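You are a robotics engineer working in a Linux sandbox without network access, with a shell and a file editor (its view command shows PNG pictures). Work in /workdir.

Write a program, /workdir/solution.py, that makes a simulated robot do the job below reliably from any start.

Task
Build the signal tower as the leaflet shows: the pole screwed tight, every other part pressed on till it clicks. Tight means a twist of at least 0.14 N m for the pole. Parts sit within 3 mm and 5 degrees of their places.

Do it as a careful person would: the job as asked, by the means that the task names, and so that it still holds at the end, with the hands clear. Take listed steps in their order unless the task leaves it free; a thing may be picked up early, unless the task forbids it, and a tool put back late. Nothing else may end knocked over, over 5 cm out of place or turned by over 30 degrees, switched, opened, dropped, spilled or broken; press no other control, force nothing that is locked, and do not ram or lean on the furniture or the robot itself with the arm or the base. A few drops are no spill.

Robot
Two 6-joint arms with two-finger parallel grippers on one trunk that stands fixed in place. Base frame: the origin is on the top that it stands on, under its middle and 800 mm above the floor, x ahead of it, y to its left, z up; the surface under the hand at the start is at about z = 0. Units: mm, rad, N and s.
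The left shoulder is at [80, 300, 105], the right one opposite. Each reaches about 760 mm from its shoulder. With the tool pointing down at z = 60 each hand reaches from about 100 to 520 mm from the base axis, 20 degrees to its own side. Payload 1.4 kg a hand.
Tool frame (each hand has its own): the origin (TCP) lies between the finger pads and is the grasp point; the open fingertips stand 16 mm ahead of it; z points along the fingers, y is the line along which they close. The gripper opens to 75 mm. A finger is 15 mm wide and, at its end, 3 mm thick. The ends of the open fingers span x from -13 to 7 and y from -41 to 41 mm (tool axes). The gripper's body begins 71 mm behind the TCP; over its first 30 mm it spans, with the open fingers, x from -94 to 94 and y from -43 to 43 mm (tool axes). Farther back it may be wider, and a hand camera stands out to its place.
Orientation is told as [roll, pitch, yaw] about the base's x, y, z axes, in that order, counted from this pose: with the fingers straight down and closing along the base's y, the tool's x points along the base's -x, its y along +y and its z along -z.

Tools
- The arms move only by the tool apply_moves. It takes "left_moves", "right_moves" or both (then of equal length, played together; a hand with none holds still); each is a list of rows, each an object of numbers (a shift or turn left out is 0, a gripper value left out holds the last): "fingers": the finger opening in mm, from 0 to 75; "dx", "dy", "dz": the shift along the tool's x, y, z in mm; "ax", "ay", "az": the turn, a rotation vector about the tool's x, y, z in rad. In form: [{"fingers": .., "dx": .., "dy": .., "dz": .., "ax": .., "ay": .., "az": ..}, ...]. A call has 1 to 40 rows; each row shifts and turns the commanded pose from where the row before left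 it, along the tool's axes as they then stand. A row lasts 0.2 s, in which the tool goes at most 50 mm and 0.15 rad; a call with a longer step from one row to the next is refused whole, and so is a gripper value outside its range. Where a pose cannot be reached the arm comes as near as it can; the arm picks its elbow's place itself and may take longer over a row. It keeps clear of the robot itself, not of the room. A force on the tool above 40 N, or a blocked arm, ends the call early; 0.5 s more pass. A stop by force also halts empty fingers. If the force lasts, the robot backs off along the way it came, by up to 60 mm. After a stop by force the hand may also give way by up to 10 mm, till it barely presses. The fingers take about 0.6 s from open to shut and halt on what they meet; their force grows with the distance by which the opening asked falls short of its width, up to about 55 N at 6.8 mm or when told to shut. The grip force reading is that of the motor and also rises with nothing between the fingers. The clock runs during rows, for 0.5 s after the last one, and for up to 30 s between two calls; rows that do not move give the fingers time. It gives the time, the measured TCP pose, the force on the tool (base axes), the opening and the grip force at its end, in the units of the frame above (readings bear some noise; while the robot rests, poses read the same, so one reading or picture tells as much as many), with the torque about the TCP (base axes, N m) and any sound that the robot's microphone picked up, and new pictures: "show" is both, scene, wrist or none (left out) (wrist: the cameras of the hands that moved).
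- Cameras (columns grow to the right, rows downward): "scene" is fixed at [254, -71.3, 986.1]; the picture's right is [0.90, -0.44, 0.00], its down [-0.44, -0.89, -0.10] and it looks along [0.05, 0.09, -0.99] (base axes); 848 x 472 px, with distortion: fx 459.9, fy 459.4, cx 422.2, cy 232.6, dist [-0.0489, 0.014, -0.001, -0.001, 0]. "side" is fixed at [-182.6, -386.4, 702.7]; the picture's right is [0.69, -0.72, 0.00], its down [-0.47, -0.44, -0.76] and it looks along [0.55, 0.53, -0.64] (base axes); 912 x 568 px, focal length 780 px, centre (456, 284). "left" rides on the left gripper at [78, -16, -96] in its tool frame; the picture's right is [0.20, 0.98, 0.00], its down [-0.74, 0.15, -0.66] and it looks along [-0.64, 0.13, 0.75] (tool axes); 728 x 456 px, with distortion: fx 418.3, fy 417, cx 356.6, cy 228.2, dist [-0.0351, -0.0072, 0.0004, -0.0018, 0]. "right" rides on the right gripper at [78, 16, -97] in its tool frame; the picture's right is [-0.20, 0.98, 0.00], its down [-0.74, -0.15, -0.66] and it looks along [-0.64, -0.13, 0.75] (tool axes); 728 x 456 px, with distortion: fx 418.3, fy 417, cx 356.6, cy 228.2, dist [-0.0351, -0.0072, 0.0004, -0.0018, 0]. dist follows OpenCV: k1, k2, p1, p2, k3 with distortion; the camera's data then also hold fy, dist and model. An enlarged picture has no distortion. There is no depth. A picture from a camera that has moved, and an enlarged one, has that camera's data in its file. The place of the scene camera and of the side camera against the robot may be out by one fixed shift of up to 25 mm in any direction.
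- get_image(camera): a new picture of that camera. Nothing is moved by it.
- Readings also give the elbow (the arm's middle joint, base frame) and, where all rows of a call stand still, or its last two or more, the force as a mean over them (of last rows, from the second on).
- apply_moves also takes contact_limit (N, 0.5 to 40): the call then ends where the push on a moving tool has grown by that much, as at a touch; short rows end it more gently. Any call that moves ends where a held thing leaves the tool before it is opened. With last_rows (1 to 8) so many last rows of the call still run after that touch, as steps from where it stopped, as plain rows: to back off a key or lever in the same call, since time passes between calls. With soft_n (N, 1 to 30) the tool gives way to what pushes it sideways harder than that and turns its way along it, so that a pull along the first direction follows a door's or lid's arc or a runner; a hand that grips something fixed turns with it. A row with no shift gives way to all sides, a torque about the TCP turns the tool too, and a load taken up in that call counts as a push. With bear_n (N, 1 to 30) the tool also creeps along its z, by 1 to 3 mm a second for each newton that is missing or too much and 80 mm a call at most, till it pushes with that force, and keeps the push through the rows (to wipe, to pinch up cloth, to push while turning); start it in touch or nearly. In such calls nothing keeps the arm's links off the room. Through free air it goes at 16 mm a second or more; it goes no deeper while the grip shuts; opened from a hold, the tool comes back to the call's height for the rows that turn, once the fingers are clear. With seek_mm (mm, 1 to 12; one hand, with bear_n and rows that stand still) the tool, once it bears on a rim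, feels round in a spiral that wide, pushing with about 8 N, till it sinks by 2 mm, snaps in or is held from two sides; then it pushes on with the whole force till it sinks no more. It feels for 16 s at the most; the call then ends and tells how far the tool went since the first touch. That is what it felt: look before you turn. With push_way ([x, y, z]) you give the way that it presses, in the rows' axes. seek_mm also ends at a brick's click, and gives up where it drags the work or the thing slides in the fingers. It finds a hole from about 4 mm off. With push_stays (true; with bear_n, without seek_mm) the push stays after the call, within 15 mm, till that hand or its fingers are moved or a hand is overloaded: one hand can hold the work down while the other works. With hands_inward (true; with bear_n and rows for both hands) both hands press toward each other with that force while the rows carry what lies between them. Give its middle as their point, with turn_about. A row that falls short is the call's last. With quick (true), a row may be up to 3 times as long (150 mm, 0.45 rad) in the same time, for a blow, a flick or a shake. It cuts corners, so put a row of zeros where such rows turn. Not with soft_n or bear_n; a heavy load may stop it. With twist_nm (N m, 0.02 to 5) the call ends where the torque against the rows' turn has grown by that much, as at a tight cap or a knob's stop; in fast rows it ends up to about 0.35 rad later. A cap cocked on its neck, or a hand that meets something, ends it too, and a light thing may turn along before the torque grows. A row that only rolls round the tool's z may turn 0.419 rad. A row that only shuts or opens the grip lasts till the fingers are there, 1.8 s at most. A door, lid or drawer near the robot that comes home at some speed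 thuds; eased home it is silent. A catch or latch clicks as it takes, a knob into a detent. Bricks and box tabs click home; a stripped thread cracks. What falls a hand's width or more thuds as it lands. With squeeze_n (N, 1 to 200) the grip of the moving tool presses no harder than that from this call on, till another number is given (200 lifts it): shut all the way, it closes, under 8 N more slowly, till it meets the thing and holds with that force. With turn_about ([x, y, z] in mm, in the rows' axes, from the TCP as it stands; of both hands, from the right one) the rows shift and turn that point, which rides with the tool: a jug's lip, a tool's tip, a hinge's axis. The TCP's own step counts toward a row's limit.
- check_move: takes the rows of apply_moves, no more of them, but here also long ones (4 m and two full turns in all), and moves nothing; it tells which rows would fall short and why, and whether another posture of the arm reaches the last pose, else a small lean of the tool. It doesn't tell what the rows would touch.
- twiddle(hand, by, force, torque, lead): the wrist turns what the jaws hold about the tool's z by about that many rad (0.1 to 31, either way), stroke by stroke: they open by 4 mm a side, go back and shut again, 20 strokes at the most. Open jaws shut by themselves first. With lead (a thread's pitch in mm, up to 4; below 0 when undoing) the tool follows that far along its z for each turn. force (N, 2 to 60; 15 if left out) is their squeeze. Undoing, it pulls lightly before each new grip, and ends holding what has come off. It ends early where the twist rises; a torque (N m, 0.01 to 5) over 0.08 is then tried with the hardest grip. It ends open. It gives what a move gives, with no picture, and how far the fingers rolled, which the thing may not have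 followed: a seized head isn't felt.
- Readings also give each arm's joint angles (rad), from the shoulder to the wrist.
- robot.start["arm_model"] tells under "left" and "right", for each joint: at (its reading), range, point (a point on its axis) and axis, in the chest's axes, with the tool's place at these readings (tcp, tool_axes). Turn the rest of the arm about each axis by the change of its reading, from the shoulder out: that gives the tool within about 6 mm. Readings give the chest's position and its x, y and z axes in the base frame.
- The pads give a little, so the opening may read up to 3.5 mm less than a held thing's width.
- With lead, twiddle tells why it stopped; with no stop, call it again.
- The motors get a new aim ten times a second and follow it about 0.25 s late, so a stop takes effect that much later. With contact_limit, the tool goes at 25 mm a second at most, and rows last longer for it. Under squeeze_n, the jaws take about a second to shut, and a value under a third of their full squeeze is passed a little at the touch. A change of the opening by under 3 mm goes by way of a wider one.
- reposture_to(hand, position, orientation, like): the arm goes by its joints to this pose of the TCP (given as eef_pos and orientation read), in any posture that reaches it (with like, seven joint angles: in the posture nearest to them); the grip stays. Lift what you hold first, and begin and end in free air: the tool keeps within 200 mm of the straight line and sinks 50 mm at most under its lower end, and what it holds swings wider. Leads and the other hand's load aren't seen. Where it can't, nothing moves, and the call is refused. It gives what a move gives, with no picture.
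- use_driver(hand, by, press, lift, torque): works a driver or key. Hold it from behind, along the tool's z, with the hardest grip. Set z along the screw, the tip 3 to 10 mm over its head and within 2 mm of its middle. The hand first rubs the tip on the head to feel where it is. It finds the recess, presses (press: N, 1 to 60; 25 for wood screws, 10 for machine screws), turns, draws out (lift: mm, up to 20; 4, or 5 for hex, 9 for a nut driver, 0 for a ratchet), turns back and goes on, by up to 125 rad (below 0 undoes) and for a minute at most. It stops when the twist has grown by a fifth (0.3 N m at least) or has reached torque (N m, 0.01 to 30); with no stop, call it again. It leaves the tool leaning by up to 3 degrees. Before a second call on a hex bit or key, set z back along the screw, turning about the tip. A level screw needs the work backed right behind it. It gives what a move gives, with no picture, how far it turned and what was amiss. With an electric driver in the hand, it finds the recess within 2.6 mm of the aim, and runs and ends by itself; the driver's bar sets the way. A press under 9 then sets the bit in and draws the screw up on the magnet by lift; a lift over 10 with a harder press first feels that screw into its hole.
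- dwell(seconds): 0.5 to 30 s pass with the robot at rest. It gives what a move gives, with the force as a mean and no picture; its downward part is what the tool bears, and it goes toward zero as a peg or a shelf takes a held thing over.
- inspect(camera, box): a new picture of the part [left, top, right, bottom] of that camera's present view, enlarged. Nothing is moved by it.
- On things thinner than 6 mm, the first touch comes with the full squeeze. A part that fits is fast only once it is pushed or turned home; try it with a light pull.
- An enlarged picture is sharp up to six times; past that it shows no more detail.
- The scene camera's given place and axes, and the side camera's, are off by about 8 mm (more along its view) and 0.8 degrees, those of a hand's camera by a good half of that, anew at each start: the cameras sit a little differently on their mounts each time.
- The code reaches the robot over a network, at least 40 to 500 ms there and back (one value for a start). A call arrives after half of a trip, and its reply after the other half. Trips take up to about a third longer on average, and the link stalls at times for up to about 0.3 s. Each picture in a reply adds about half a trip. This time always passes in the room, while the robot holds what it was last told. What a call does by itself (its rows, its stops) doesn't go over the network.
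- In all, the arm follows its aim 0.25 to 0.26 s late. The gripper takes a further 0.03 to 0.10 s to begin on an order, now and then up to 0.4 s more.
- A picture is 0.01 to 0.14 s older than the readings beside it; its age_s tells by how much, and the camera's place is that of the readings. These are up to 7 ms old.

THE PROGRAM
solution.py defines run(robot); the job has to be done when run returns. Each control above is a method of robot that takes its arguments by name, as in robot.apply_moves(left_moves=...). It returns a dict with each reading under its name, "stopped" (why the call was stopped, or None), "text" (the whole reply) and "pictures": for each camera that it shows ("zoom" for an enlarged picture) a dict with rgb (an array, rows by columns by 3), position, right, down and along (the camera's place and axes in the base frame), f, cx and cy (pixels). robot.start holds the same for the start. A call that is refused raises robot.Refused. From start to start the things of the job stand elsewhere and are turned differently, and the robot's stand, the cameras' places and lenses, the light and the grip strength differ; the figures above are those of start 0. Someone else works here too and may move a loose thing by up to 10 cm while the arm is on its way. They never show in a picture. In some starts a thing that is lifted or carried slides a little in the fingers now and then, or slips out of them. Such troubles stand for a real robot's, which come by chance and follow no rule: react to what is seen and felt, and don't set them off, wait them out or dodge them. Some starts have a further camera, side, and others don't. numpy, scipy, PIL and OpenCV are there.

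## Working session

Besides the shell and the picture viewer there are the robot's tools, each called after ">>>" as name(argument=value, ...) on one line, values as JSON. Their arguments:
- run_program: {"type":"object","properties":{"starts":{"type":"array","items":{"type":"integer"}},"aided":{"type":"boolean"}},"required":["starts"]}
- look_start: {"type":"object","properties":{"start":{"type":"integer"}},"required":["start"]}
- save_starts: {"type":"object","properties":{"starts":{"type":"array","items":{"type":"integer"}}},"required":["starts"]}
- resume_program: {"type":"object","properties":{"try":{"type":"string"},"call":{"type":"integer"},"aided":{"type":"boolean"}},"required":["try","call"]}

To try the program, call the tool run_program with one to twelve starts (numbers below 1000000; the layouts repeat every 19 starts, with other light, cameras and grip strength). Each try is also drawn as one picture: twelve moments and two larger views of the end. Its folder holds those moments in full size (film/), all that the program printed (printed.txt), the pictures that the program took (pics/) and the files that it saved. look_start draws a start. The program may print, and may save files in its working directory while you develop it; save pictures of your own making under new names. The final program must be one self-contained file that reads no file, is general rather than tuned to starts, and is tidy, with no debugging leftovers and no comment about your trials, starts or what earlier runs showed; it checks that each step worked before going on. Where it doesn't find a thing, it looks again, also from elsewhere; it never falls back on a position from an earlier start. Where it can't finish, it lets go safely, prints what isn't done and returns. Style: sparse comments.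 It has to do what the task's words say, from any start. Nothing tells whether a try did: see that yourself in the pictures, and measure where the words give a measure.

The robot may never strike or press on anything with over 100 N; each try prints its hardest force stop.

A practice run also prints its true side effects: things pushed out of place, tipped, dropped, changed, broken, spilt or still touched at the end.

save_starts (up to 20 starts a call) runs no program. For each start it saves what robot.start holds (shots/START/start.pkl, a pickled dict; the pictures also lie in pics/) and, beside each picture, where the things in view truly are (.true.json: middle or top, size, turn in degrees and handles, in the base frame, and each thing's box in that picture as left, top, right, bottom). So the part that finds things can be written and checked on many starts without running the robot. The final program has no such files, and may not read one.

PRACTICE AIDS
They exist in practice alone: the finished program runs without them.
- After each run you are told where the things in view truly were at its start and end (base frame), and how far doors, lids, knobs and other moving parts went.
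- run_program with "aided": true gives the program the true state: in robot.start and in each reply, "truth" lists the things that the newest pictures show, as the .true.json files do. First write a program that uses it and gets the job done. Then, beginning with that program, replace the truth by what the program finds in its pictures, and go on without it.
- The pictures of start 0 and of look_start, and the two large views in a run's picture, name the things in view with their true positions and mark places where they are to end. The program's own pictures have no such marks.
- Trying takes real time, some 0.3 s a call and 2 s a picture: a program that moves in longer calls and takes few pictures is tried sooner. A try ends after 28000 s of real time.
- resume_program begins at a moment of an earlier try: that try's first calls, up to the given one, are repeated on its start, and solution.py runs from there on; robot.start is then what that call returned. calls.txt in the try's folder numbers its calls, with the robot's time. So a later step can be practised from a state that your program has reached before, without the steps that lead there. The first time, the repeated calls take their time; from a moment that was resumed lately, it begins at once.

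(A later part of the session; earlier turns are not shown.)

```bash
cd /workdir && cat src/a_geometry.py src/b_shapes.py src/xdev.py
```

```text
"""Builds the signal tower: screws the pole onto the foot, then presses the other parts on in the leaflet's order."""
import re
from dataclasses import dataclass
from functools import lru_cache

import cv2
import numpy as np
from scipy import ndimage
from scipy.optimize import least_squares
from scipy.spatial.transform import Rotation

UP = np.array([0., 0, 1])
DOWN = np.diag([-1., 1, -1])


def unit(v):
    return v / np.maximum(np.sqrt((v * v).sum(-1, keepdims=True)), 1e-9)


def length(v):
    return np.linalg.norm(v, axis=-1)


def rot(v):
    return Rotation.from_rotvec(np.reshape(v, (-1, 3))).as_matrix().reshape(np.shape(v) + (3,))


def rotvec(R):
    return Rotation.from_matrix(R).as_rotvec()


def about(axis, angle):
    return rot(np.multiply.outer(angle, np.eye(3)[axis]))


def heading(angle):
    return np.stack([np.cos(angle), np.sin(angle), 0 * angle], -1)


def bearing(v):
    return np.arctan2(v[..., 1], v[..., 0])


def grid(*values):
    """All combinations of the values, as one flat array for each."""
    return [g.ravel() for g in np.meshgrid(*values, indexing="ij")]


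def frame_of(axis):
    x, y, z = axis
    sign = 1. if z >= 0 else -1.
    a = -1 / (sign + z)
    return np.array([[1 + sign * x * x * a, x * y * a, x], [sign * x * y * a, sign + y * y * a, y], [-sign * x, -y, z]])


def degrees_between(a, b):
    return np.degrees(np.arccos(np.clip(a @ b, -1, 1)))


def turn_between(a, b):
    return rot(unit(np.cross(a, b)) * np.radians(degrees_between(a, b)))


class Setback(Exception):
    """A step did not work; it may on another try."""


# ---------------------------------------------------------------- kinematics

class Chain:
    """One arm. Joint angles: swing, shoulder, elbow, wrist pitch, wrist side, roll."""
    LOW = np.array([-2.3, -1.3, .42, -1.536, -1.4, -2.059])
    HIGH = np.array([2.3, 2., 2.95, 1.536, 1.4, 2.059])
    OFFSET, UPPER, FORE, BEND, WRIST = 20., 264., np.hypot(245, 60), np.arctan2(60, 245), 74.
    TOOL = np.array([44., 0, 166.3])

    def __init__(self, base):
        self.base = base

    def links(self, q):
        """Shoulder, elbow, wrist, the crossing of the last two axes, TCP; and the tool's axes."""
        out = heading(q[..., 0])
        def along(angle):
            return out * np.sin(angle)[..., None] + UP * np.cos(angle)[..., None]
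        pitch = q[..., 1] + q[..., 2] + q[..., 3]
        shoulder = self.base + self.OFFSET * out
        elbow = shoulder + self.UPPER * along(q[..., 1])
        wrist = elbow + self.FORE * along(q[..., 1] + q[..., 2] - self.BEND)
        cross = wrist + self.WRIST * along(pitch)
        R = about(2, q[..., 0]) @ about(1, pitch - np.pi) @ about(0, q[..., 4]) @ about(2, q[..., 5]) @ DOWN
        return shoulder, elbow, wrist, cross, cross + R @ self.TOOL, R

    def pose(self, q):
        return self.links(q)[4:]

    def joints(self, p, R):
        """Joint angles of tool poses, NaN where they are out of reach."""
        w = p - R @ self.TOOL - self.base
        swing = bearing(w)
        M = about(2, -swing) @ R @ DOWN
        pitch = np.arctan2(M[..., 0, 2], M[..., 2, 2]) + np.pi
        r = np.hypot(w[..., 0], w[..., 1]) - self.OFFSET - self.WRIST * np.sin(pitch)
        z = w[..., 2] - self.WRIST * np.cos(pitch)
        c = (r ** 2 + z ** 2 - self.UPPER ** 2 - self.FORE ** 2) / (2 * self.UPPER * self.FORE)
        knee = np.arccos(np.where(abs(c) < 1, c, np.nan))
        lift = np.arctan2(r, z) - np.arctan2(self.FORE * np.sin(knee), self.UPPER + self.FORE * np.cos(knee))
        return np.stack([swing, lift, knee + self.BEND, pitch - lift - knee - self.BEND,
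                         -np.arcsin(np.clip(M[..., 1, 2], -1, 1)), np.arctan2(M[..., 1, 0], M[..., 1, 1])], -1)

    def jacobian(self, q, point):
        """Motion of a point that rides with the tool (rows 0 to 2) and its turn (rows 3 to 5) for each joint."""
        shoulder, elbow, wrist, cross, _, R = self.links(q)
        side = heading(q[0] + np.pi / 2)
        axes = np.array([UP, side, side, side, np.cross(side, unit(wrist - cross)), -R[:, 2]])
        return np.c_[np.cross(axes, point - np.array([self.base, shoulder, elbow, wrist, cross, cross])), axes].T


# ---------------------------------------------------------------- shapes

class Shape:
    """A round part: its outline (radius, height) from bottom to top, and the circles that show on it.

    A circle is (radius, height, and the slopes in degrees of the two faces that must look at the camera).
    Edges lower than shaded are lost in the part's shadow; lower than bare it lacks the part's colour.
    """

    def __init__(self, outline, circles, bulk=None, shaded=-1, bare=-1):
        self.outline = np.array(outline, float)
        self.circles = np.array(circles, float)
        self.radius, self.height = self.outline.max(0)
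        self.shaded, self.bare = shaded, bare
        self.bulk = bulk or [(self.radius, self.height)]
        d = unit(np.diff(self.outline, axis=0))
        self.normals = np.c_[d[:, 1], -d[:, 0]]

    def inside(self, X, margin):
        z = X[..., 2]
        r = np.interp(z, self.outline[1:-1, 1], self.outline[1:-1, 0])
        return (z > -margin) & (z < self.height + margin) & (np.hypot(X[..., 0], X[..., 1]) < r + margin)

    @lru_cache(maxsize=None)
    def samples(self, step):
        """Points on the rings, with the normals of the faces that meet there; and points on the walls."""
        corners = [(*p, a, b, False) for p, a, b in zip(self.outline[1:-1], self.normals[:-1], self.normals[1:])
                   if a[0] * b[1] > a[1] * b[0]]
        drawn = [(r, z, *heading(np.radians(slopes))[:, :2], True) for r, z, *slopes in self.circles]
        rings = []
        for r, z, a, b, always in corners + drawn:
            out = heading(np.linspace(0, 2 * np.pi, max(12, int(2 * np.pi * r / step)), endpoint=False))
            rings.append((r * out + z * UP, np.cross(UP, out), a[0] * out + a[1] * UP, b[0] * out + b[1] * UP,
                          np.full(len(out), always)))
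        walls = [(*(p + (i + .5) / count * (q - p)), *n) for p, q, n in zip(self.outline, self.outline[1:], self.normals)
                 if n[0] > .3 for count in [int(np.linalg.norm(q - p) / step + .3)] for i in range(count)]
        return [np.concatenate(column) for column in zip(*rings)], np.reshape(walls, (-1, 4))

    def edges(self, eye, step):
        """Points and tangents of the edges seen from eye, all in the shape's own frame."""
        (X, T, A, B, always), walls = self.samples(1.25 ** round(np.log(step) / np.log(1.25)))
        sight = unit(eye - X)
        a, b = (sight * A).sum(1), (sight * B).sum(1)
        shown = np.where(always, np.minimum(a, b) > .05, a * b < 0)
        r, z, nr, nz = np.tile(walls.T, 2)[..., None]
        c = (r - nz * (eye[2] - z) / nr)[:, 0] / max(np.hypot(eye[0], eye[1]), 1e-6)
        out = heading(bearing(eye) + np.arccos(np.clip(c, -1, 1)) * np.repeat([-1, 1], len(walls)))
        X, T = np.vstack([X[shown], (r * out + z * UP)[abs(c) < 1]]), np.vstack([T[shown], (nr * UP - nz * out)[abs(c) < 1]])
        depths = 1.5 * ((2 * self.radius + self.height) / 1.5) ** (np.arange(13)[:, None] / 13)
        seen = ~self.inside(X[:, None] + unit(eye - X)[:, None] * depths, -.25).any(1) & (X[:, 2] > self.shaded)
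        return X[seen], T[seen]


FOOT = Shape([(0, 0), (60, 0), (60, 14), (59.4, 15.4), (58, 16), (5.5, 22), (5.5, 33), (4.8, 34), (0, 34)],
             [(4.8, 34, 40, 90), (5.3, 22, 0, 80), (59.6, 15, 0, 80)], bulk=[(60, 17), (30, 20), (6, 34)], shaded=1)
SCREWS = 43.7 * heading(np.arange(4) * np.pi / 2) + 20.9 * UP
POLE = Shape([(0, 0), (11.6, 0), (12.35, .9), (12.35, 49.7), (11.9, 50), (8.9, 50), (8.9, 60.4), (7.4, 62), (0, 62)],
             [(12.3, 14.3, 0, 0), (12.15, 49.9, 0, 90), (7.4, 62, 45, 90), (12, .4, -90, 0), (6.5, 0, -90, -90)])
SOCKET = [(8.4, 0, 90, 90), (6.25, 0, 90, 90), (20.8, -1.6, 0, 45)]
RECESS = [(24.1, .5, -90, 0), (21.3, 0, -90, -90)]
TERMINAL = Shape([(0, 0), (23.9, 0), (24.75, .9), (24.7, 31.2), (23.9, 32), (20.85, 32), (20.85, 36.4), (19.2, 38), (0, 38)],
                 [*np.add(SOCKET, [0, 38, 0, 0]), (24.7, 31.2, 0, 45), (24.75, 13.5, 0, 0), (24.7, 24.3, 0, 0), RECESS[0],
                  (9.3, 0, -90, -90)])
LENS = Shape([(0, 0), (23.7, 0), (24.5, .9), (24.5, 41.6), (24.1, 42), (20.8, 42), (20.8, 46.4), (19.2, 48), (0, 48)],
             [*np.add(SOCKET, [0, 48, 0, 0]), (24.25, 41.9, 0, 90), (20.85, 42, 0, 90), *RECESS])
LAMP = Shape([(0, 0), (3.2, 0), (4.6, 1.5), (4.6, 9), (8.45, 9), (8.45, 30), (7.4, 31), (0, 31)],
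             [(8.25, 30.5, 0, 90), (8.45, 9, -90, 0)], bare=8.9)
COVER = Shape([(0, 0), (23.85, 0), (24.85, 1), (24.85, 15), (24.6, 16), (23.85, 16.7), (22.85, 17), (0, 17)],
              [(24.85, 8.45, 0, 0), *RECESS])


@dataclass(frozen=True)
class Part:
    """A piece of the tower, and the height of its underside there."""
    name: str
    shape: Shape
    colour: str
    seat: float


BASE = Part("foot", FOOT, "black", 0)
STACK = [Part("pole", POLE, "metal", 23), Part("terminal unit", TERMINAL, "black", 73),
         Part("green lamp", LAMP, "green", 102.5), Part("green lens", LENS, "green", 106),
         Part("yellow lamp", LAMP, "yellow", 144.5), Part("yellow lens", LENS, "yellow", 148),
         Part("red lamp", LAMP, "red", 186.5), Part("red lens", LENS, "red", 190), Part("top cover", COVER, "black", 232)]


@dataclass
class Pose:
    """Where a round part is: the middle of its underside, and its axis."""
    p: np.ndarray
    axis: np.ndarray

    def at(self, height):
        return self.p + height * self.axis

    def out_of(self, p, R):
        return Pose(p + R @ self.p, R @ self.axis)

    def within(self, p, R):
        return Pose((self.p - p) @ R, self.axis @ R)

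    @property
    def tilt(self):
        return degrees_between(self.axis, UP)


def solid(shape, pose, margin=1.):
    return lambda X: shape.inside((X - pose.p) @ frame_of(pose.axis), margin)


# Along the tool's z: the x of a finger's slanted edge, and the finger's thickness. Its straight edge is at x = 7.
FINGER_Z = np.array([-71., -55, -42, -35, -20, 0, 16])
FINGER_X = np.array([-96., -94, -66, -55, -39, -17, -6])
FINGER_THICK = np.array([30., 30, 28, 24, 16, 9, 3])
FINGER_EDGE = 7.
PAD_EDGE = np.array([(5.3, 0, 15), (-5.7, 0, 15), (-17.8, 0, 1.5), (-28, 0, -11)])
TIP = np.array([0., 0, 15])


def in_fingers(X, opening, margin):
    x, y, z = X[..., 0], abs(X[..., 1]) - opening / 2, X[..., 2]
    return ((z < FINGER_Z[-1] + margin) & (x < FINGER_EDGE + margin) & (x > np.interp(z, FINGER_Z, FINGER_X) - margin)
            & (y > -margin) & (y < np.interp(z, FINGER_Z, FINGER_THICK) + margin))


# ======== development hooks
import builtins, pickle, time, traceback, sys
np.set_printoptions(precision=1, suppress=True, linewidth=200)
_T = {}; _LOG = []; _B = []; _N = [0]
def trace(*a):
    with open('trace.txt', 'a') as f: builtins.print(*a, file=f)
def print(*a):
    builtins.print(*a); trace('!!!!', *a)
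class _Count:
    def __init__(s, robot): s.r = robot; s.start = robot.start; s.Refused = robot.Refused
    def __getattr__(s, k):
        def f(**kw):
            _N[0] += 1; r = getattr(s.r, k)(**kw)
            for t in r.get('truth') or []: _T[t['name']] = t
            return r
        return f
def _caller(n=2):
    f = sys._getframe(n); out = []
    while f and len(out) < 2:
        if f.f_code.co_name not in ('glide', 'fingers', 'go', 'wrapped', '<genexpr>', '<lambda>', '<listcomp>'): out.append(f.f_code.co_name)
        f = f.f_back
    return '<'.join(out)
def _wrap(owner, name, after):
    old = owner[name] if isinstance(owner, dict) else getattr(owner, name)
    def wrapped(*a, **k):
        out = None; t = time.process_time()
        try:
            out = old(*a, **k); return out
        finally:
            try: after(out, time.process_time() - t, *a, **k)
            except Exception: trace(traceback.format_exc())
    owner.__setitem__(name, wrapped) if isinstance(owner, dict) else setattr(owner, name, wrapped)
def _played(out, t, a, *r, **k):
    r = a.reply; h = a.name; p, R = a.pose()
    more = [l for l in r['text'].split('\n') if l and not l.startswith(('left_', 'right_', 'time_s', 'chest', 'left joints', 'right joints', 'truth', 'head'))]
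    trace(f"  #{_N[0]} {r['time_s']:.0f}s {h[0]} {_caller(3)}", p, 'lag', np.round(1000 * (a.aim - a.read)).astype(int), 'F', r[h + '_wrist_force'], 'Mz', r[h + '_moment'][2], 'op', r[h + '_opening'], r[h + '_gripper_force'], r['stopped'] or '', more or '')
_wrap(Arm, 'play', _played)
_V = []
def _keep(v, tag):
    v.n = len(_V); _V.append(0); v.marks = []
    pickle.dump((tag, dict(rgb=cv2.imencode('.png', v.rgb)[1], f=v.f[0], fy=v.f[1], cx=v.c[0], cy=v.c[1]), v.t, v.R, v.extra), open('views.pkl', 'ab'))
def _looked(v, t, a, *r, **k):
    v.extra = dict(arm=a.name, q=a.q, read=a.read, pose=a.pose(), opening=a.opening, held=a.held and (a.held[0].name, a.held[1].p, a.held[1].axis), call=_N[0]); _keep(v, _caller(3))
_wrap(Arm, 'look', _looked)
def _topped(v, t, *a, **k): v.extra = dict(call=_N[0], truth=dict(_T)); _keep(v, 'top')
_wrap(globals(), 'top_view', _topped)
def _truth(part):
    t = _T.get({'foot': 'tower foot'}.get(part.name, part.name.replace(' lamp', ' plug-in lamp')))
    return t and (np.array(t['centre']), t['tilt'])
def _mark(v, shape, pose):
    if hasattr(v, 'n'): pickle.dump((v.n, [k for k, s in globals().items() if s is shape and k.isupper()][0], pose.p, pose.axis), open('marks.pkl', 'ab'))
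def _refound(out, t, v, part, pose, *a, **k):
    _mark(v, part.shape, out[1]); trace(f'    view {v.n} refind {part.name} {t:.1f}s', out[1].p - pose.p, f'turned {degrees_between(out[1].axis, pose.axis):.1f} edges {out[0]:.2f} like {likeness(v, part, out[1]):.2f}')
_wrap(globals(), 'refind', _refound)
_P = [0]
def _polished(out, t, *a, **k): _P[0] = out[0]
_wrap(globals(), 'polish', _polished)
def _searched(out, t, v, part, *a, **k):
    if out and k.get('close'): _mark(v, part.shape, out[0][1]); trace(f'    view {v.n} search {part.name} {t:.1f}s', [(round(float(s), 2), round(float(p.tilt))) for s, p in out[:5]])
_wrap(globals(), 'search', _searched)
def _updated(out, t, w, v, parts):
    trace(f'  survey view {v.n} {t:.0f}s foot', w.foot, 'leaflet', w.leaflet[0], 'gain', np.round(w.gain, 3))
    for part, (s, pose) in w.leads.items(): _mark(v, part.shape, pose)
    trace('    ', ' | '.join(f'{part.name} {s:.2f} {w.real(pose.at(part.shape.height / 2))[:2].round().astype(int)} {pose.tilt:.0f}' for part, (s, pose) in w.leads.items()))
_wrap(World, 'update', _updated)
def _inspected(out, t, b, part, guess):
    trace('  inspect', part.name, out and (out.at(part.shape.height / 2), round(out.tilt), out.at(part.shape.height / 2) - guess.at(part.shape.height / 2)), 'truth', _truth(part))
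_wrap(Builder, 'inspect', _inspected)
def _slant(h): return round(float(np.degrees(np.arctan2(h.axis[0], -h.axis[2]))), 1)
def _planned(out, t, w, arms, part, pose, failed):
    if out:
        arm, hold, q, st = out; trace(f'  plan {part.name} {t:.1f}s', arm.name, 'slant', _slant(hold), hold.p, 'q', np.degrees(q).round(), 'pick', best_grasps(w, arm, part, pose, hold)[0], 'mount', mounting_costs(w, arm, part, hold)[0], st and ('staging', st.p, st.axis))
_wrap(globals(), 'plan_grasp', _planned)
_oldhold = Builder.check_hold
def check_hold(b, arm):
    part, h0 = arm.held; _oldhold(b, arm); h1 = arm.held[1]
    trace(f'    view {len(_V) - 1} hold', h1.at(part.shape.height / 2) - h0.at(part.shape.height / 2), 'slant', _slant(h0), '->', _slant(h1), 'y', h1.p[1].round(1), f'edges {_P[0]:.2f}')
    P = h1.out_of(*arm.pose()); pickle.dump((len(_V) - 1, [k for k, s in globals().items() if s is part.shape and k.isupper()][0], P.p, P.axis), open('marks.pkl', 'ab'))
Builder.check_hold = check_hold
def _calibrated(out, t, arms, sight, tips):
    trace(f'  calibrated {t:.1f}s foot', out[0], 'truth', _truth(BASE), 'n', len(sight), 'worst', round(out[1], 1))
    for a in arms: trace('    ', a.name, np.degrees(a.offsets), a.mount_error[:3], np.degrees(a.mount_error[3:]), round(a.zoom, 3))
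_wrap(globals(), 'calibrate', _calibrated)
_oldfeel = Builder.feel_home
def feel_home(b, arm, part, p, R, entry):
    n = _N[0]; trace('  target', p, 'entry', entry)
    try: _oldfeel(b, arm, part, p, R, entry)
    finally:
        d = arm.pose()[0] - p; L = about(2, bearing(np.cross(R[:, 1], UP)))
        trace('  HOME', part.name, arm.name, 'calls', _N[0] - n, 'latched', arm.latched, 'off', d @ L, 'slant', _slant(arm.held[1]), 'q', np.degrees(arm.q).round())
Builder.feel_home = feel_home
def _stroked(out, t, *a):
    if out: trace('  strokes', out[0].name, 7.5 * (len(out[1]) - 1), 'deg, lean', degrees_between(-out[2][0][:, 2], UP).round())
_wrap(globals(), 'plan_strokes', _stroked)
_run = run
def run(robot):
    t = time.time()
    try: _run(_Count(robot))
    except Exception: trace(traceback.format_exc()); raise
    finally: trace('END calls', _N[0], 'cpu', round(time.process_time()), 'real', round(time.time() - t))
```

```bash
cd /workdir && cat src/c_vision.py
```

```text
# ---------------------------------------------------------------- vision

HUES = {"red": (358, 12), "yellow": (43, 8), "green": (135, 22), "blue": (217, 12)}


def ramp(x, zero, one):
    return np.clip((x - zero) / (one - zero), 0, 1)


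def sample(image, u):
    """The image's values at a list or a table of picture points."""
    values = cv2.remap(image, np.float32(u).reshape(len(u), -1, 2), None, cv2.INTER_LINEAR)
    return values.reshape(u.shape[:-1] + image.shape[2:])


def doubled(n):
    """Directions with twice their angle, so that opposite ones count alike."""
    return np.float32(np.c_[n[:, 0] ** 2 - n[:, 1] ** 2, 2 * n[:, 0] * n[:, 1]])


def camera_pose(picture):
    u, _, v = np.linalg.svd(np.array([picture["right"], picture["down"], picture["along"]]).T)
    return np.array(picture["position"], float), u @ v


class Eye:
    """A camera without distortion, and the solids known to block its sight."""

    def __init__(self, picture, t, R, blockers=()):
        self.t, self.R, self.blockers = t, R, list(blockers)
        self.f = np.array([picture["f"], picture.get("fy", picture["f"])])
        self.c = np.array([picture["cx"], picture["cy"]])
        self.size = np.array(picture["rgb"].shape[1::-1])

    def project(self, X):
        c = (X - self.t) @ self.R
        return self.f * c[..., :2] / np.maximum(c[..., 2:], 1) + self.c

    def on_level(self, u, z):
        d = np.concatenate([(u - self.c) / self.f, np.ones(u.shape[:-1] + (1,))], -1) @ self.R.T
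        return self.t + d * (z - self.t[2]) / np.minimum(d[..., 2:], -.05)

    def scale(self, X):
        return self.f[0] / max((X - self.t) @ self.R[:, 2], 1)

    def holds(self, u, margin=4):
        return ((u > margin) & (u < self.size - margin)).all(-1)

    def sees(self, X):
        seen = self.holds(self.project(X))
        if not self.blockers:
            return seen
        rays = X[:, None] + unit(self.t - X)[:, None] * np.r_[0:60:2., 60:300:4.][:, None]
        ahead = (rays - self.t) @ self.R[:, 2] > 20
        for blocker in self.blockers:
            seen &= ~(blocker(rays) & ahead).any(1)
        return seen

    def outline(self, shape, pose, step):
        F = frame_of(pose.axis)
        X, T = shape.edges((self.t - pose.p) @ F, step)
        return X @ F.T + pose.p, T @ F.T

    def share_seen(self, shape, pose):
        return self.sees(self.outline(shape, pose, 4.)[0]).mean()

    def trace(self, X, T):
        """Picture points and picture normals of edge points with tangents."""
        u = self.project(X)
        d = unit(self.project(X + .1 * T) - u)
        return u, np.c_[-d[:, 1], d[:, 0]]

    def pull(self, X, n):
        """How far the picture of each point X moves along n for a shift of X."""
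        c = (X - self.t) @ self.R
        return np.c_[n * self.f, -(n * self.f * c[:, :2]).sum(1) / c[:, 2]] / c[:, 2:] @ self.R.T


class View(Eye):
    """A picture; grain tells the direction of the edge at each pixel."""

    def __init__(self, picture, t, R, blockers=()):
        super().__init__(picture, t, R, blockers)
        self.rgb, self.tints = picture["rgb"], {}
        if np.any(picture.get("dist", 0)):
            K = np.array([[self.f[0], 0, self.c[0]], [0, self.f[1], self.c[1]], [0, 0, 1]])
            self.rgb = cv2.undistort(self.rgb, K, np.array(picture["dist"], float))
        self.tone = cv2.GaussianBlur(np.sqrt(self.rgb.astype(np.float32) + 10), (0, 0), .8)
        gx, gy = cv2.Sobel(self.tone, -1, 1, 0) / 8, cv2.Sobel(self.tone, -1, 0, 1) / 8
        self.contrast = (gx * gx + gy * gy).sum(2, keepdims=True)
        self.grain = np.dstack([(gx * gx - gy * gy).sum(2), 2 * (gx * gy).sum(2)]) / (self.contrast + .01)

    def tint(self, colour):
        """How surely each pixel has a colour, from 0 to 1."""
        if colour not in self.tints:
            hue, saturation, value = cv2.split(cv2.cvtColor(self.rgb.astype(np.float32), cv2.COLOR_RGB2HSV))
            chroma = saturation * value / (value + 40)
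            if colour in HUES:
                middle, width = HUES[colour]
                tint = ramp(chroma, .14, .3) * ramp(abs((hue - middle + 180) % 360 - 180), width + 8, width)
            elif colour == "brass":
                tint = ramp(self.tone[..., 0] - self.tone[..., 2], .8, 1.8)
            elif colour == "black":
                tint = ramp(chroma, .3, .18) * ramp(value, 150, 110)
            else:
                tint = np.maximum(ramp(chroma, .3, .18), self.tint("blue"))
            self.tints[colour] = tint
        return self.tints[colour]

    def snap(self, u, n, reach):
        """Offset along n from u to the likeliest edge, and that edge's strength."""
        s = np.arange(-np.ceil(reach) - 1, np.ceil(reach) + 1.01, .5)
        across = u[:, None] + n[:, None] * s[:, None]
        t = np.c_[-n[:, 1], n[:, 0]][:, None]
        line = np.mean([cv2.remap(self.tone, (across + k * t).astype(np.float32), None, cv2.INTER_LINEAR,
                                  borderMode=cv2.BORDER_REPLICATE) for k in (-1.5, 0, 1.5)], 0)
        g = np.linalg.norm(line[:, 2:] - line[:, :-2], axis=2)
        before, g, after, s = g[:, :-2], g[:, 1:-1], g[:, 2:], s[2:-2]
        peak = (g >= after) & (g > before)
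        best = np.arange(len(u)), (peak * g / (g + .4) * np.exp(-.8 * (s / reach) ** 2)).argmax(1)
        a, b, c, peak = before[best], g[best], after[best], peak[best]
        return s[best[1]] + peak * .25 * (a - c) / np.minimum(a - 2 * b + c, -1e-6), b * peak


def robust_step(J, off, strength, reach, prior, prior_off):
    x = np.zeros(J.shape[1])
    for _ in range(5):
        w = strength ** 2 / (strength ** 2 + .02) / (1 + ((off - J @ x) / (.35 * reach)) ** 2) * 60 / len(off) / reach ** 2
        x = np.linalg.solve((J.T * w) @ J + prior, J.T @ (w * off) + prior @ prior_off)
    return x


def fit(view, shape, pose, reach=2.5, prior=None, spread=(30., 30., 30.), tilt_spread=20.):
    """Pulls the shape's edges onto the picture's; the spreads tell how far it may stray from the prior pose."""
    prior, half, k = prior or pose, shape.height / 2, view.scale(pose.at(shape.height / 2))
    weight = np.diag(np.r_[spread, np.radians(np.resize(tilt_spread, 2))] ** -2.)
    for mm in np.r_[np.geomspace(reach, .5, 7), .4, .4]:
        X, T = view.outline(shape, pose, max(.7, 4 / k))
        seen = view.sees(X)
        if seen.sum() < max(12, .25 * len(X)):
            break
        X, T, F, px = X[seen], T[seen], frame_of(pose.axis), max(mm * k, 1.5)
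        u, n = view.trace(X, T)
        off, strength = view.snap(u, n, px)
        a = view.pull(X, n)
        x = robust_step(np.c_[a, np.cross(X - pose.at(half), a) @ F[:, :2]], off, strength, px, weight,
                        np.r_[prior.at(half) - pose.at(half), np.cross(pose.axis, prior.axis) @ F[:, :2]])
        axis = rot(F[:, :2] @ x[3:]) @ pose.axis
        pose = Pose(pose.at(half) + x[:3] - half * axis, axis)
    return pose


def sketch(view, part, pose, step):
    """What a part should look like: edge points with their normals, and (colour, weight, points) for its faces."""
    shape, F, k = part.shape, frame_of(pose.axis), view.scale(pose.p)
    X, T = view.outline(shape, pose, step)
    body = view.project(X[(X - pose.p) @ pose.axis > shape.bare])
    rim = body[np.argmax(heading(np.arange(0, 6.28, .2))[:, :2] @ body.T, 1)]
    middle, facing = rim.mean(0), unit(view.t - pose.p) @ pose.axis
    faces = [(part.colour, .6, np.vstack([middle + share * (rim - middle) for share in (.4, .6, .8)]))]
    if part.colour in HUES:
        faces.append((part.colour, -.5, rim + 3.5 * k * unit(rim - middle)))
    if part.colour == "black" and shape is not FOOT and facing > .3:
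        ring = view.project(pose.at(shape.height) + 7.6 * heading(np.arange(0, 6.28, .2)) @ F.T)
        faces.append(("brass", .3 if shape is TERMINAL else -.3, ring))
    if shape is POLE and abs(facing) < .6:
        height, across = grid(np.arange(3, 49, step), (-8, -4, 4, 8))
        sheen = pose.at(height[:, None]) + across[:, None] * unit(np.cross(view.t - pose.p, pose.axis))
        X, T = np.vstack([X, sheen]), np.vstack([T, 0 * sheen + pose.axis])
    if shape is COVER and .2 < facing < .96:
        out = heading(bearing((view.t - pose.p) @ F) + np.arange(-1.3, 1.3, step / shape.radius)) @ F.T
        X, T = np.vstack([X, pose.at(15.5) + shape.radius * out]), np.vstack([T, np.cross(pose.axis, out)])
    return X, *view.trace(X, T), faces


def likeness(view, part, pose, colours=1.):
    """How well the picture shows that part in that pose, up to 1; with colours=0, by its edges alone."""
    X, u, n, faces = sketch(view, part, pose, max(.7, 3 / view.scale(pose.p)))
    seen = view.sees(X)
    if seen.sum() < max(12, .3 * len(X)):
        return 0.
    score = np.mean([(sample(view.grain, u + s * n) * doubled(n)).sum(1) for s in (-.5, .5)], 0)[seen].mean()
    return score + colours * sum(weight * sample(view.tint(colour), at).mean() - max(weight, 0) for colour, weight, at in faces)


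def slide(view, part, poses, radius, level=False, peaks=1):
    """Slides the sketch of each pose over the picture by up to radius mm. Gives (match, pose), best first."""
    shape = part.shape
    middle = poses[0].at(shape.height / 2)
    zoom = min(1., 1.2 / view.scale(middle))
    k = zoom * view.scale(middle)
    m, pad = int(radius * k) + 1, int(k * (np.hypot(shape.radius, shape.height / 2) * 1.5 + 20))
    corner = view.project(middle) - (m + pad) / zoom
    colours = [part.colour, "brass"] if part.colour == "black" else [part.colour]
    patch = np.dstack([cv2.warpAffine(layer, np.c_[np.eye(2), -corner], (int(2 * (m + pad) / zoom),) * 2)
                       for layer in (view.grain, *map(view.tint, colours))])
    patch = cv2.GaussianBlur(cv2.resize(patch, (2 * (m + pad),) * 2, interpolation=cv2.INTER_AREA), (0, 0), .7 * k)
    found = []
    for pose in poses:
        _, u, n, faces = sketch(view, part, pose, 1.5)
        marks = [(u, slice(2), doubled(n))] + [(at, 2 + colours.index(colour), weight / 2) for colour, weight, at in faces]
        stencil = np.zeros((2 * pad, 2 * pad, patch.shape[2]), np.float32)
        for at, layer, value in marks:
            column, row = np.clip(np.round((at - corner + .5) * zoom - .5).astype(int) - m, 0, 2 * pad - 1).T
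            np.add.at(stencil[..., layer], (row, column), value / len(at))
        x, y, w, h = cv2.boundingRect(np.uint8(stencil.any(2)))
        match = cv2.matchTemplate(patch[y:y + h + 2 * m, x:x + w + 2 * m], stencil[y:y + h, x:x + w], cv2.TM_CCORR)
        match -= sum(max(weight, 0) / 2 for _, weight, _ in faces)
        middle = pose.at(shape.height / 2)
        for _ in range(peaks):
            _, best, _, at = cv2.minMaxLoc(match)
            cv2.circle(match, at, int(k * shape.radius), -9, -1)
            shift = view.R[:, :2] @ (np.array(at) - m) / zoom / view.scale(middle)
            if level:
                shift = view.on_level(view.project(middle + shift), middle[2]) - middle
            found.append((best, Pose(pose.p + shift, pose.axis)))
    return sorted(found, key=lambda f: -f[0])


def polish(view, part, starts, **prior):
    """Fits from each start, then from starts around the best pose until that stays the best. Gives (likeness, pose)."""
    random, half = np.random.default_rng(0), part.shape.height / 2
    starts, score, pose, stale = list(starts), -np.inf, None, 0
    while starts or stale < (4 if score > .7 else 9):
        if not starts:
            size, sight = 1 + stale % 3, unit(pose.at(half) - view.t)
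            axis = rot(.035 * size * random.normal(size=3)) @ pose.axis
            starts = [Pose(pose.at(half) + size * (.5 * random.normal(size=3) + 2 * random.normal() * sight) - half * axis, axis)]
            stale += 1
        other = fit(view, part.shape, starts.pop(0), **prior)
        merit = likeness(view, part, other, 0)
        if merit > score + .005:
            score, pose, stale = merit, other, 0
    return score, pose


def refind(view, part, pose, radius, depths=(0.,), tip=False, **prior):
    """Finds a part that is within radius mm of pose and turned about alike, or tipped a bit. Gives (likeness, pose)."""
    sight = unit(pose.p - view.t)
    starts = slide(view, part, [Pose(pose.p + d * sight, pose.axis) for d in depths], radius)
    return polish(view, part, [pose] + [climb(view, part, start) if tip else start for _, start in starts[:2]], **prior)


def find_hold(view, part, hold):
    """A held part's pose, from a view in the tool's frame. It can only have slid or turned along the pads."""
    half = part.shape.height / 2
    middle, axis = hold.at(half) * [1, 0, 1], unit(hold.axis * [1, 0, 1])
    hold = Pose(middle - half * axis, axis)
    score, found = refind(view, part, hold, 6, prior=hold, spread=(3, .7, 3), tilt_spread=(.5, 8.))
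    sight = unit((middle - view.t) * [1, 0, 1])
    slid = [Pose(middle + depth * sight - half * turned, turned)
            for depth in range(-8, 25, 8) for turned in about(1, np.radians(np.arange(-40, 41, 10))) @ axis]
    starts = [start for _, start in slide(view, part, slid, 24)[:3]]
    if length(starts[0].at(half) - found.at(half)) > 5 or degrees_between(starts[0].axis, found.axis) > 8:
        slid_score, slid = polish(view, part, starts, prior=hold, spread=(20, .7, 20), tilt_spread=(.5, 25.))
        score, found = max((score, found), (slid_score - .06, slid), key=lambda fitted: fitted[0])
    axis = unit(found.axis * [1, 0, 1])
    return Pose(found.at(half) - half * axis, axis) if score > .4 else hold


def resting_height(shape, axis):
    """The height of a part's middle over what it rests on."""
    return abs(axis[2]) * shape.height / 2 + length(axis[:2]) * shape.radius


def resting(shape, spot, tilts):
    """Poses with the part's middle over a spot, tipped by these angles in all directions."""
    poses = []
    for tilt in np.radians(tilts):
        count = max(1, round(np.sin(tilt) * (14 + shape.height / 4)))
        axes = np.sin(tilt) * heading(np.arange(count) * 2 * np.pi / count) + np.cos(tilt) * UP
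        poses += [Pose(spot + resting_height(shape, axis) * UP - shape.height / 2 * axis, axis) for axis in axes]
    return poses


def climb(view, part, pose):
    """Tips a pose and moves it along the line of sight for as long as its sketch gets better."""
    half, turn = part.shape.height / 2, .17
    for _ in range(7):
        middle = pose.at(half)
        axes = rot(turn * heading(np.arange(0, 6.2, 1.05)) @ frame_of(pose.axis).T) @ pose.axis
        nearer = [Pose(pose.p + k * turn * (view.t - middle), pose.axis) for k in (0, -.2, .2)]
        best = slide(view, part, nearer + [Pose(middle - half * axis, axis) for axis in axes], 4)[0][1]
        if best.axis is pose.axis and abs((best.p - pose.p) @ view.R[:, 2]) < .1:
            turn /= 2
        pose = best
        if turn < .04:
            break
    return pose


def search(view, part, spots, radius, tilts, count, close=False):
    """Looks for a part within radius of spots on the table. Gives (likeness, pose), best first."""
    shape, starts, chosen = part.shape, [], []
    for spot in spots:
        starts += slide(view, part, resting(shape, spot, tilts), radius, level=True, peaks=1 + (radius > 30))
    for _, start in sorted(starts, key=lambda s: -s[0] - .05 * s[1].axis[2]):
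        near = [c for c in chosen if np.linalg.norm(c.at(shape.height / 2) - start.at(shape.height / 2)) < 15]
        if len(chosen) < count and len(near) < 4:
            chosen += [start] * all(degrees_between(c.axis, start.axis) > 20 for c in near)
    if close:
        chosen += [climb(view, part, start) for start in chosen]
    poses = [fit(view, shape, start, spread=(10, 10, 6), tilt_spread=1. if part is BASE else 15.) for start in chosen]
    return sorted(((likeness(view, part, pose) + .04 * pose.axis[2], pose) for pose in poses), key=lambda f: -f[0])


def search_close(view, part, guess):
    """The likeliest poses of a part in a close view, however it is turned."""
    middle = guess.at(part.shape.height / 2)
    found = search(view, part, [middle - resting_height(part.shape, guess.axis) * UP], 32, (0, 20, 45, 70, 90, 180), 5, close=True)
    found = [pose for _, pose in found[:4] if abs((pose.at(part.shape.height / 2) - middle)[2]) < 30]
    return [refind(view, part, guess, 25, tip=True)[1]] + [polish(view, part, [pose])[1] for pose in found[:1]] + found[1:]


def compare(views, part, pose):
    """Keeps a pose's axis and fits its place in each view. Gives the mean likeness, and the pose that suits all views."""
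    half = part.shape.height / 2
    fits = [max((fit(view, part.shape, start, spread=(8, 8, 8), tilt_spread=.5) for start in (pose, slide(view, part, [pose], 10)[0][1])),
                key=lambda other: likeness(view, part, other)) for view in views]
    sights = [unit(other.at(half) - view.t) for view, other in zip(views, fits)]
    weights = [np.eye(3) - .9 * np.outer(sight, sight) for sight in sights]
    middle = np.linalg.solve(sum(weights), sum(weight @ other.at(half) for weight, other in zip(weights, fits)))
    return np.mean([likeness(view, part, other) for view, other in zip(views, fits)]), Pose(middle - half * pose.axis, pose.axis)


def search_all(view, part, thorough=False):
    """Looks for a part on all of the table that a picture shows."""
    shape = part.shape
    if part.colour in HUES:
        _, _, stats, middles = cv2.connectedComponentsWithStats(np.uint8(view.tint(part.colour) > .5))
        spots = view.on_level(middles[1:], 6 + shape.height / 2)
        areas = stats[1:, cv2.CC_STAT_AREA] / np.array([view.scale(spot) for spot in spots]) ** 2
        spots, radius = spots[(areas > .7 * shape.radius ** 2) & (areas < 16 * shape.radius ** 2)], shape.radius + 2
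    else:
        spots, radius = np.transpose(grid(*(np.arange(low + 75, high, 150) for low, high in AREA.T), [0])), 77
    spots[:, 2] = 0 if part is BASE else 6
    tilts = (0,) if part is BASE else (0, 30, 90, 180) if thorough else (0, 20) if part.colour == "black" else (0, 90)
    return search(view, part, spots[view.holds(view.project(spots), -60)], radius, tilts, 12)


def find_tips(views, t, R, opening):
    """The point between the fingertips in the frame of a hand's camera, which sits at about t, R in the tool's frame."""
    blend = np.uint8(np.mean([view.rgb for view in views], 0))
    view = View(dict(rgb=blend, f=views[0].f[0], fy=views[0].f[1], cx=views[0].c[0], cy=views[0].c[1]), t, R)
    share = np.linspace(.1, .9, 10)[:, None, None]
    X = (PAD_EDGE[:-1] + share * np.diff(PAD_EDGE, axis=0)).reshape(-1, 3) + [0, opening / 2, 0]
    X, T = np.vstack([X, X * [1, -1, 1]]), np.tile(np.diff(PAD_EDGE, axis=0), (2 * len(share), 1))
    found = []
    for shift in np.transpose(grid(range(-8, 9, 4), range(-8, 9, 4), range(-16, 17, 8))) @ R.T:
        for px in (8, 5, 3, 2, 1.5, 1.5):
            u, n = view.trace(X + shift, unit(T))
            off, strength = view.snap(u, n, px)
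            shift = shift + robust_step(view.pull(X + shift, n), off, strength, px, np.eye(3) / 100, -shift)
        found.append((np.mean(strength / (strength + .2) * (abs(off) < .8)), (TIP + shift - t) @ R))
    return max(found, key=lambda f: f[0])[1]


def find_screws(view, foot):
    """The foot's middle and axes in the camera's frame, by the dark sockets of its screws; None unless all four show."""
    x, y = np.meshgrid(*[np.arange(-58, 58, .25)] * 2)
    u = view.project(foot.at(SCREWS[0, 2]) + np.dstack([x, y]) @ frame_of(foot.axis)[:, :2].T)
    flat = sample(view.tone.mean(2), u)
    ring = np.min([ndimage.shift(flat, 11 * way[:2], order=0) for way in heading(np.arange(0, 6.2, .52))], 0)
    depth = cv2.GaussianBlur(ring - flat, (0, 0), 2) * (abs(np.hypot(x, y) - SCREWS[0, 0]) < 11)
    spots = {}
    for _ in SCREWS:
        at = np.unravel_index(depth.argmax(), depth.shape)
        if depth[at] < .5:
            return None
        distance = np.hypot(x - x[at], y - y[at])
        dark = np.maximum(flat[at] + .8 * depth[at] - flat, 0) * (distance < 2.6)
        spots[np.arctan2(y[at], x[at])] = np.average(u.reshape(-1, 2), 0, np.minimum(dark, .5 * dark.max()).ravel())
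        depth[distance < 40] = 0
    rays = (np.array([spots[angle] for angle in sorted(spots)]) - view.c) / view.f
    _, turn, p = cv2.solvePnP(SCREWS, rays, np.eye(3), None)
    p, R = p.ravel(), rot(turn.ravel())
    X = p + SCREWS @ R.T
    return (p, R) if abs(X[:, :2] - rays * X[:, 2:]).max() < .2 else None
```

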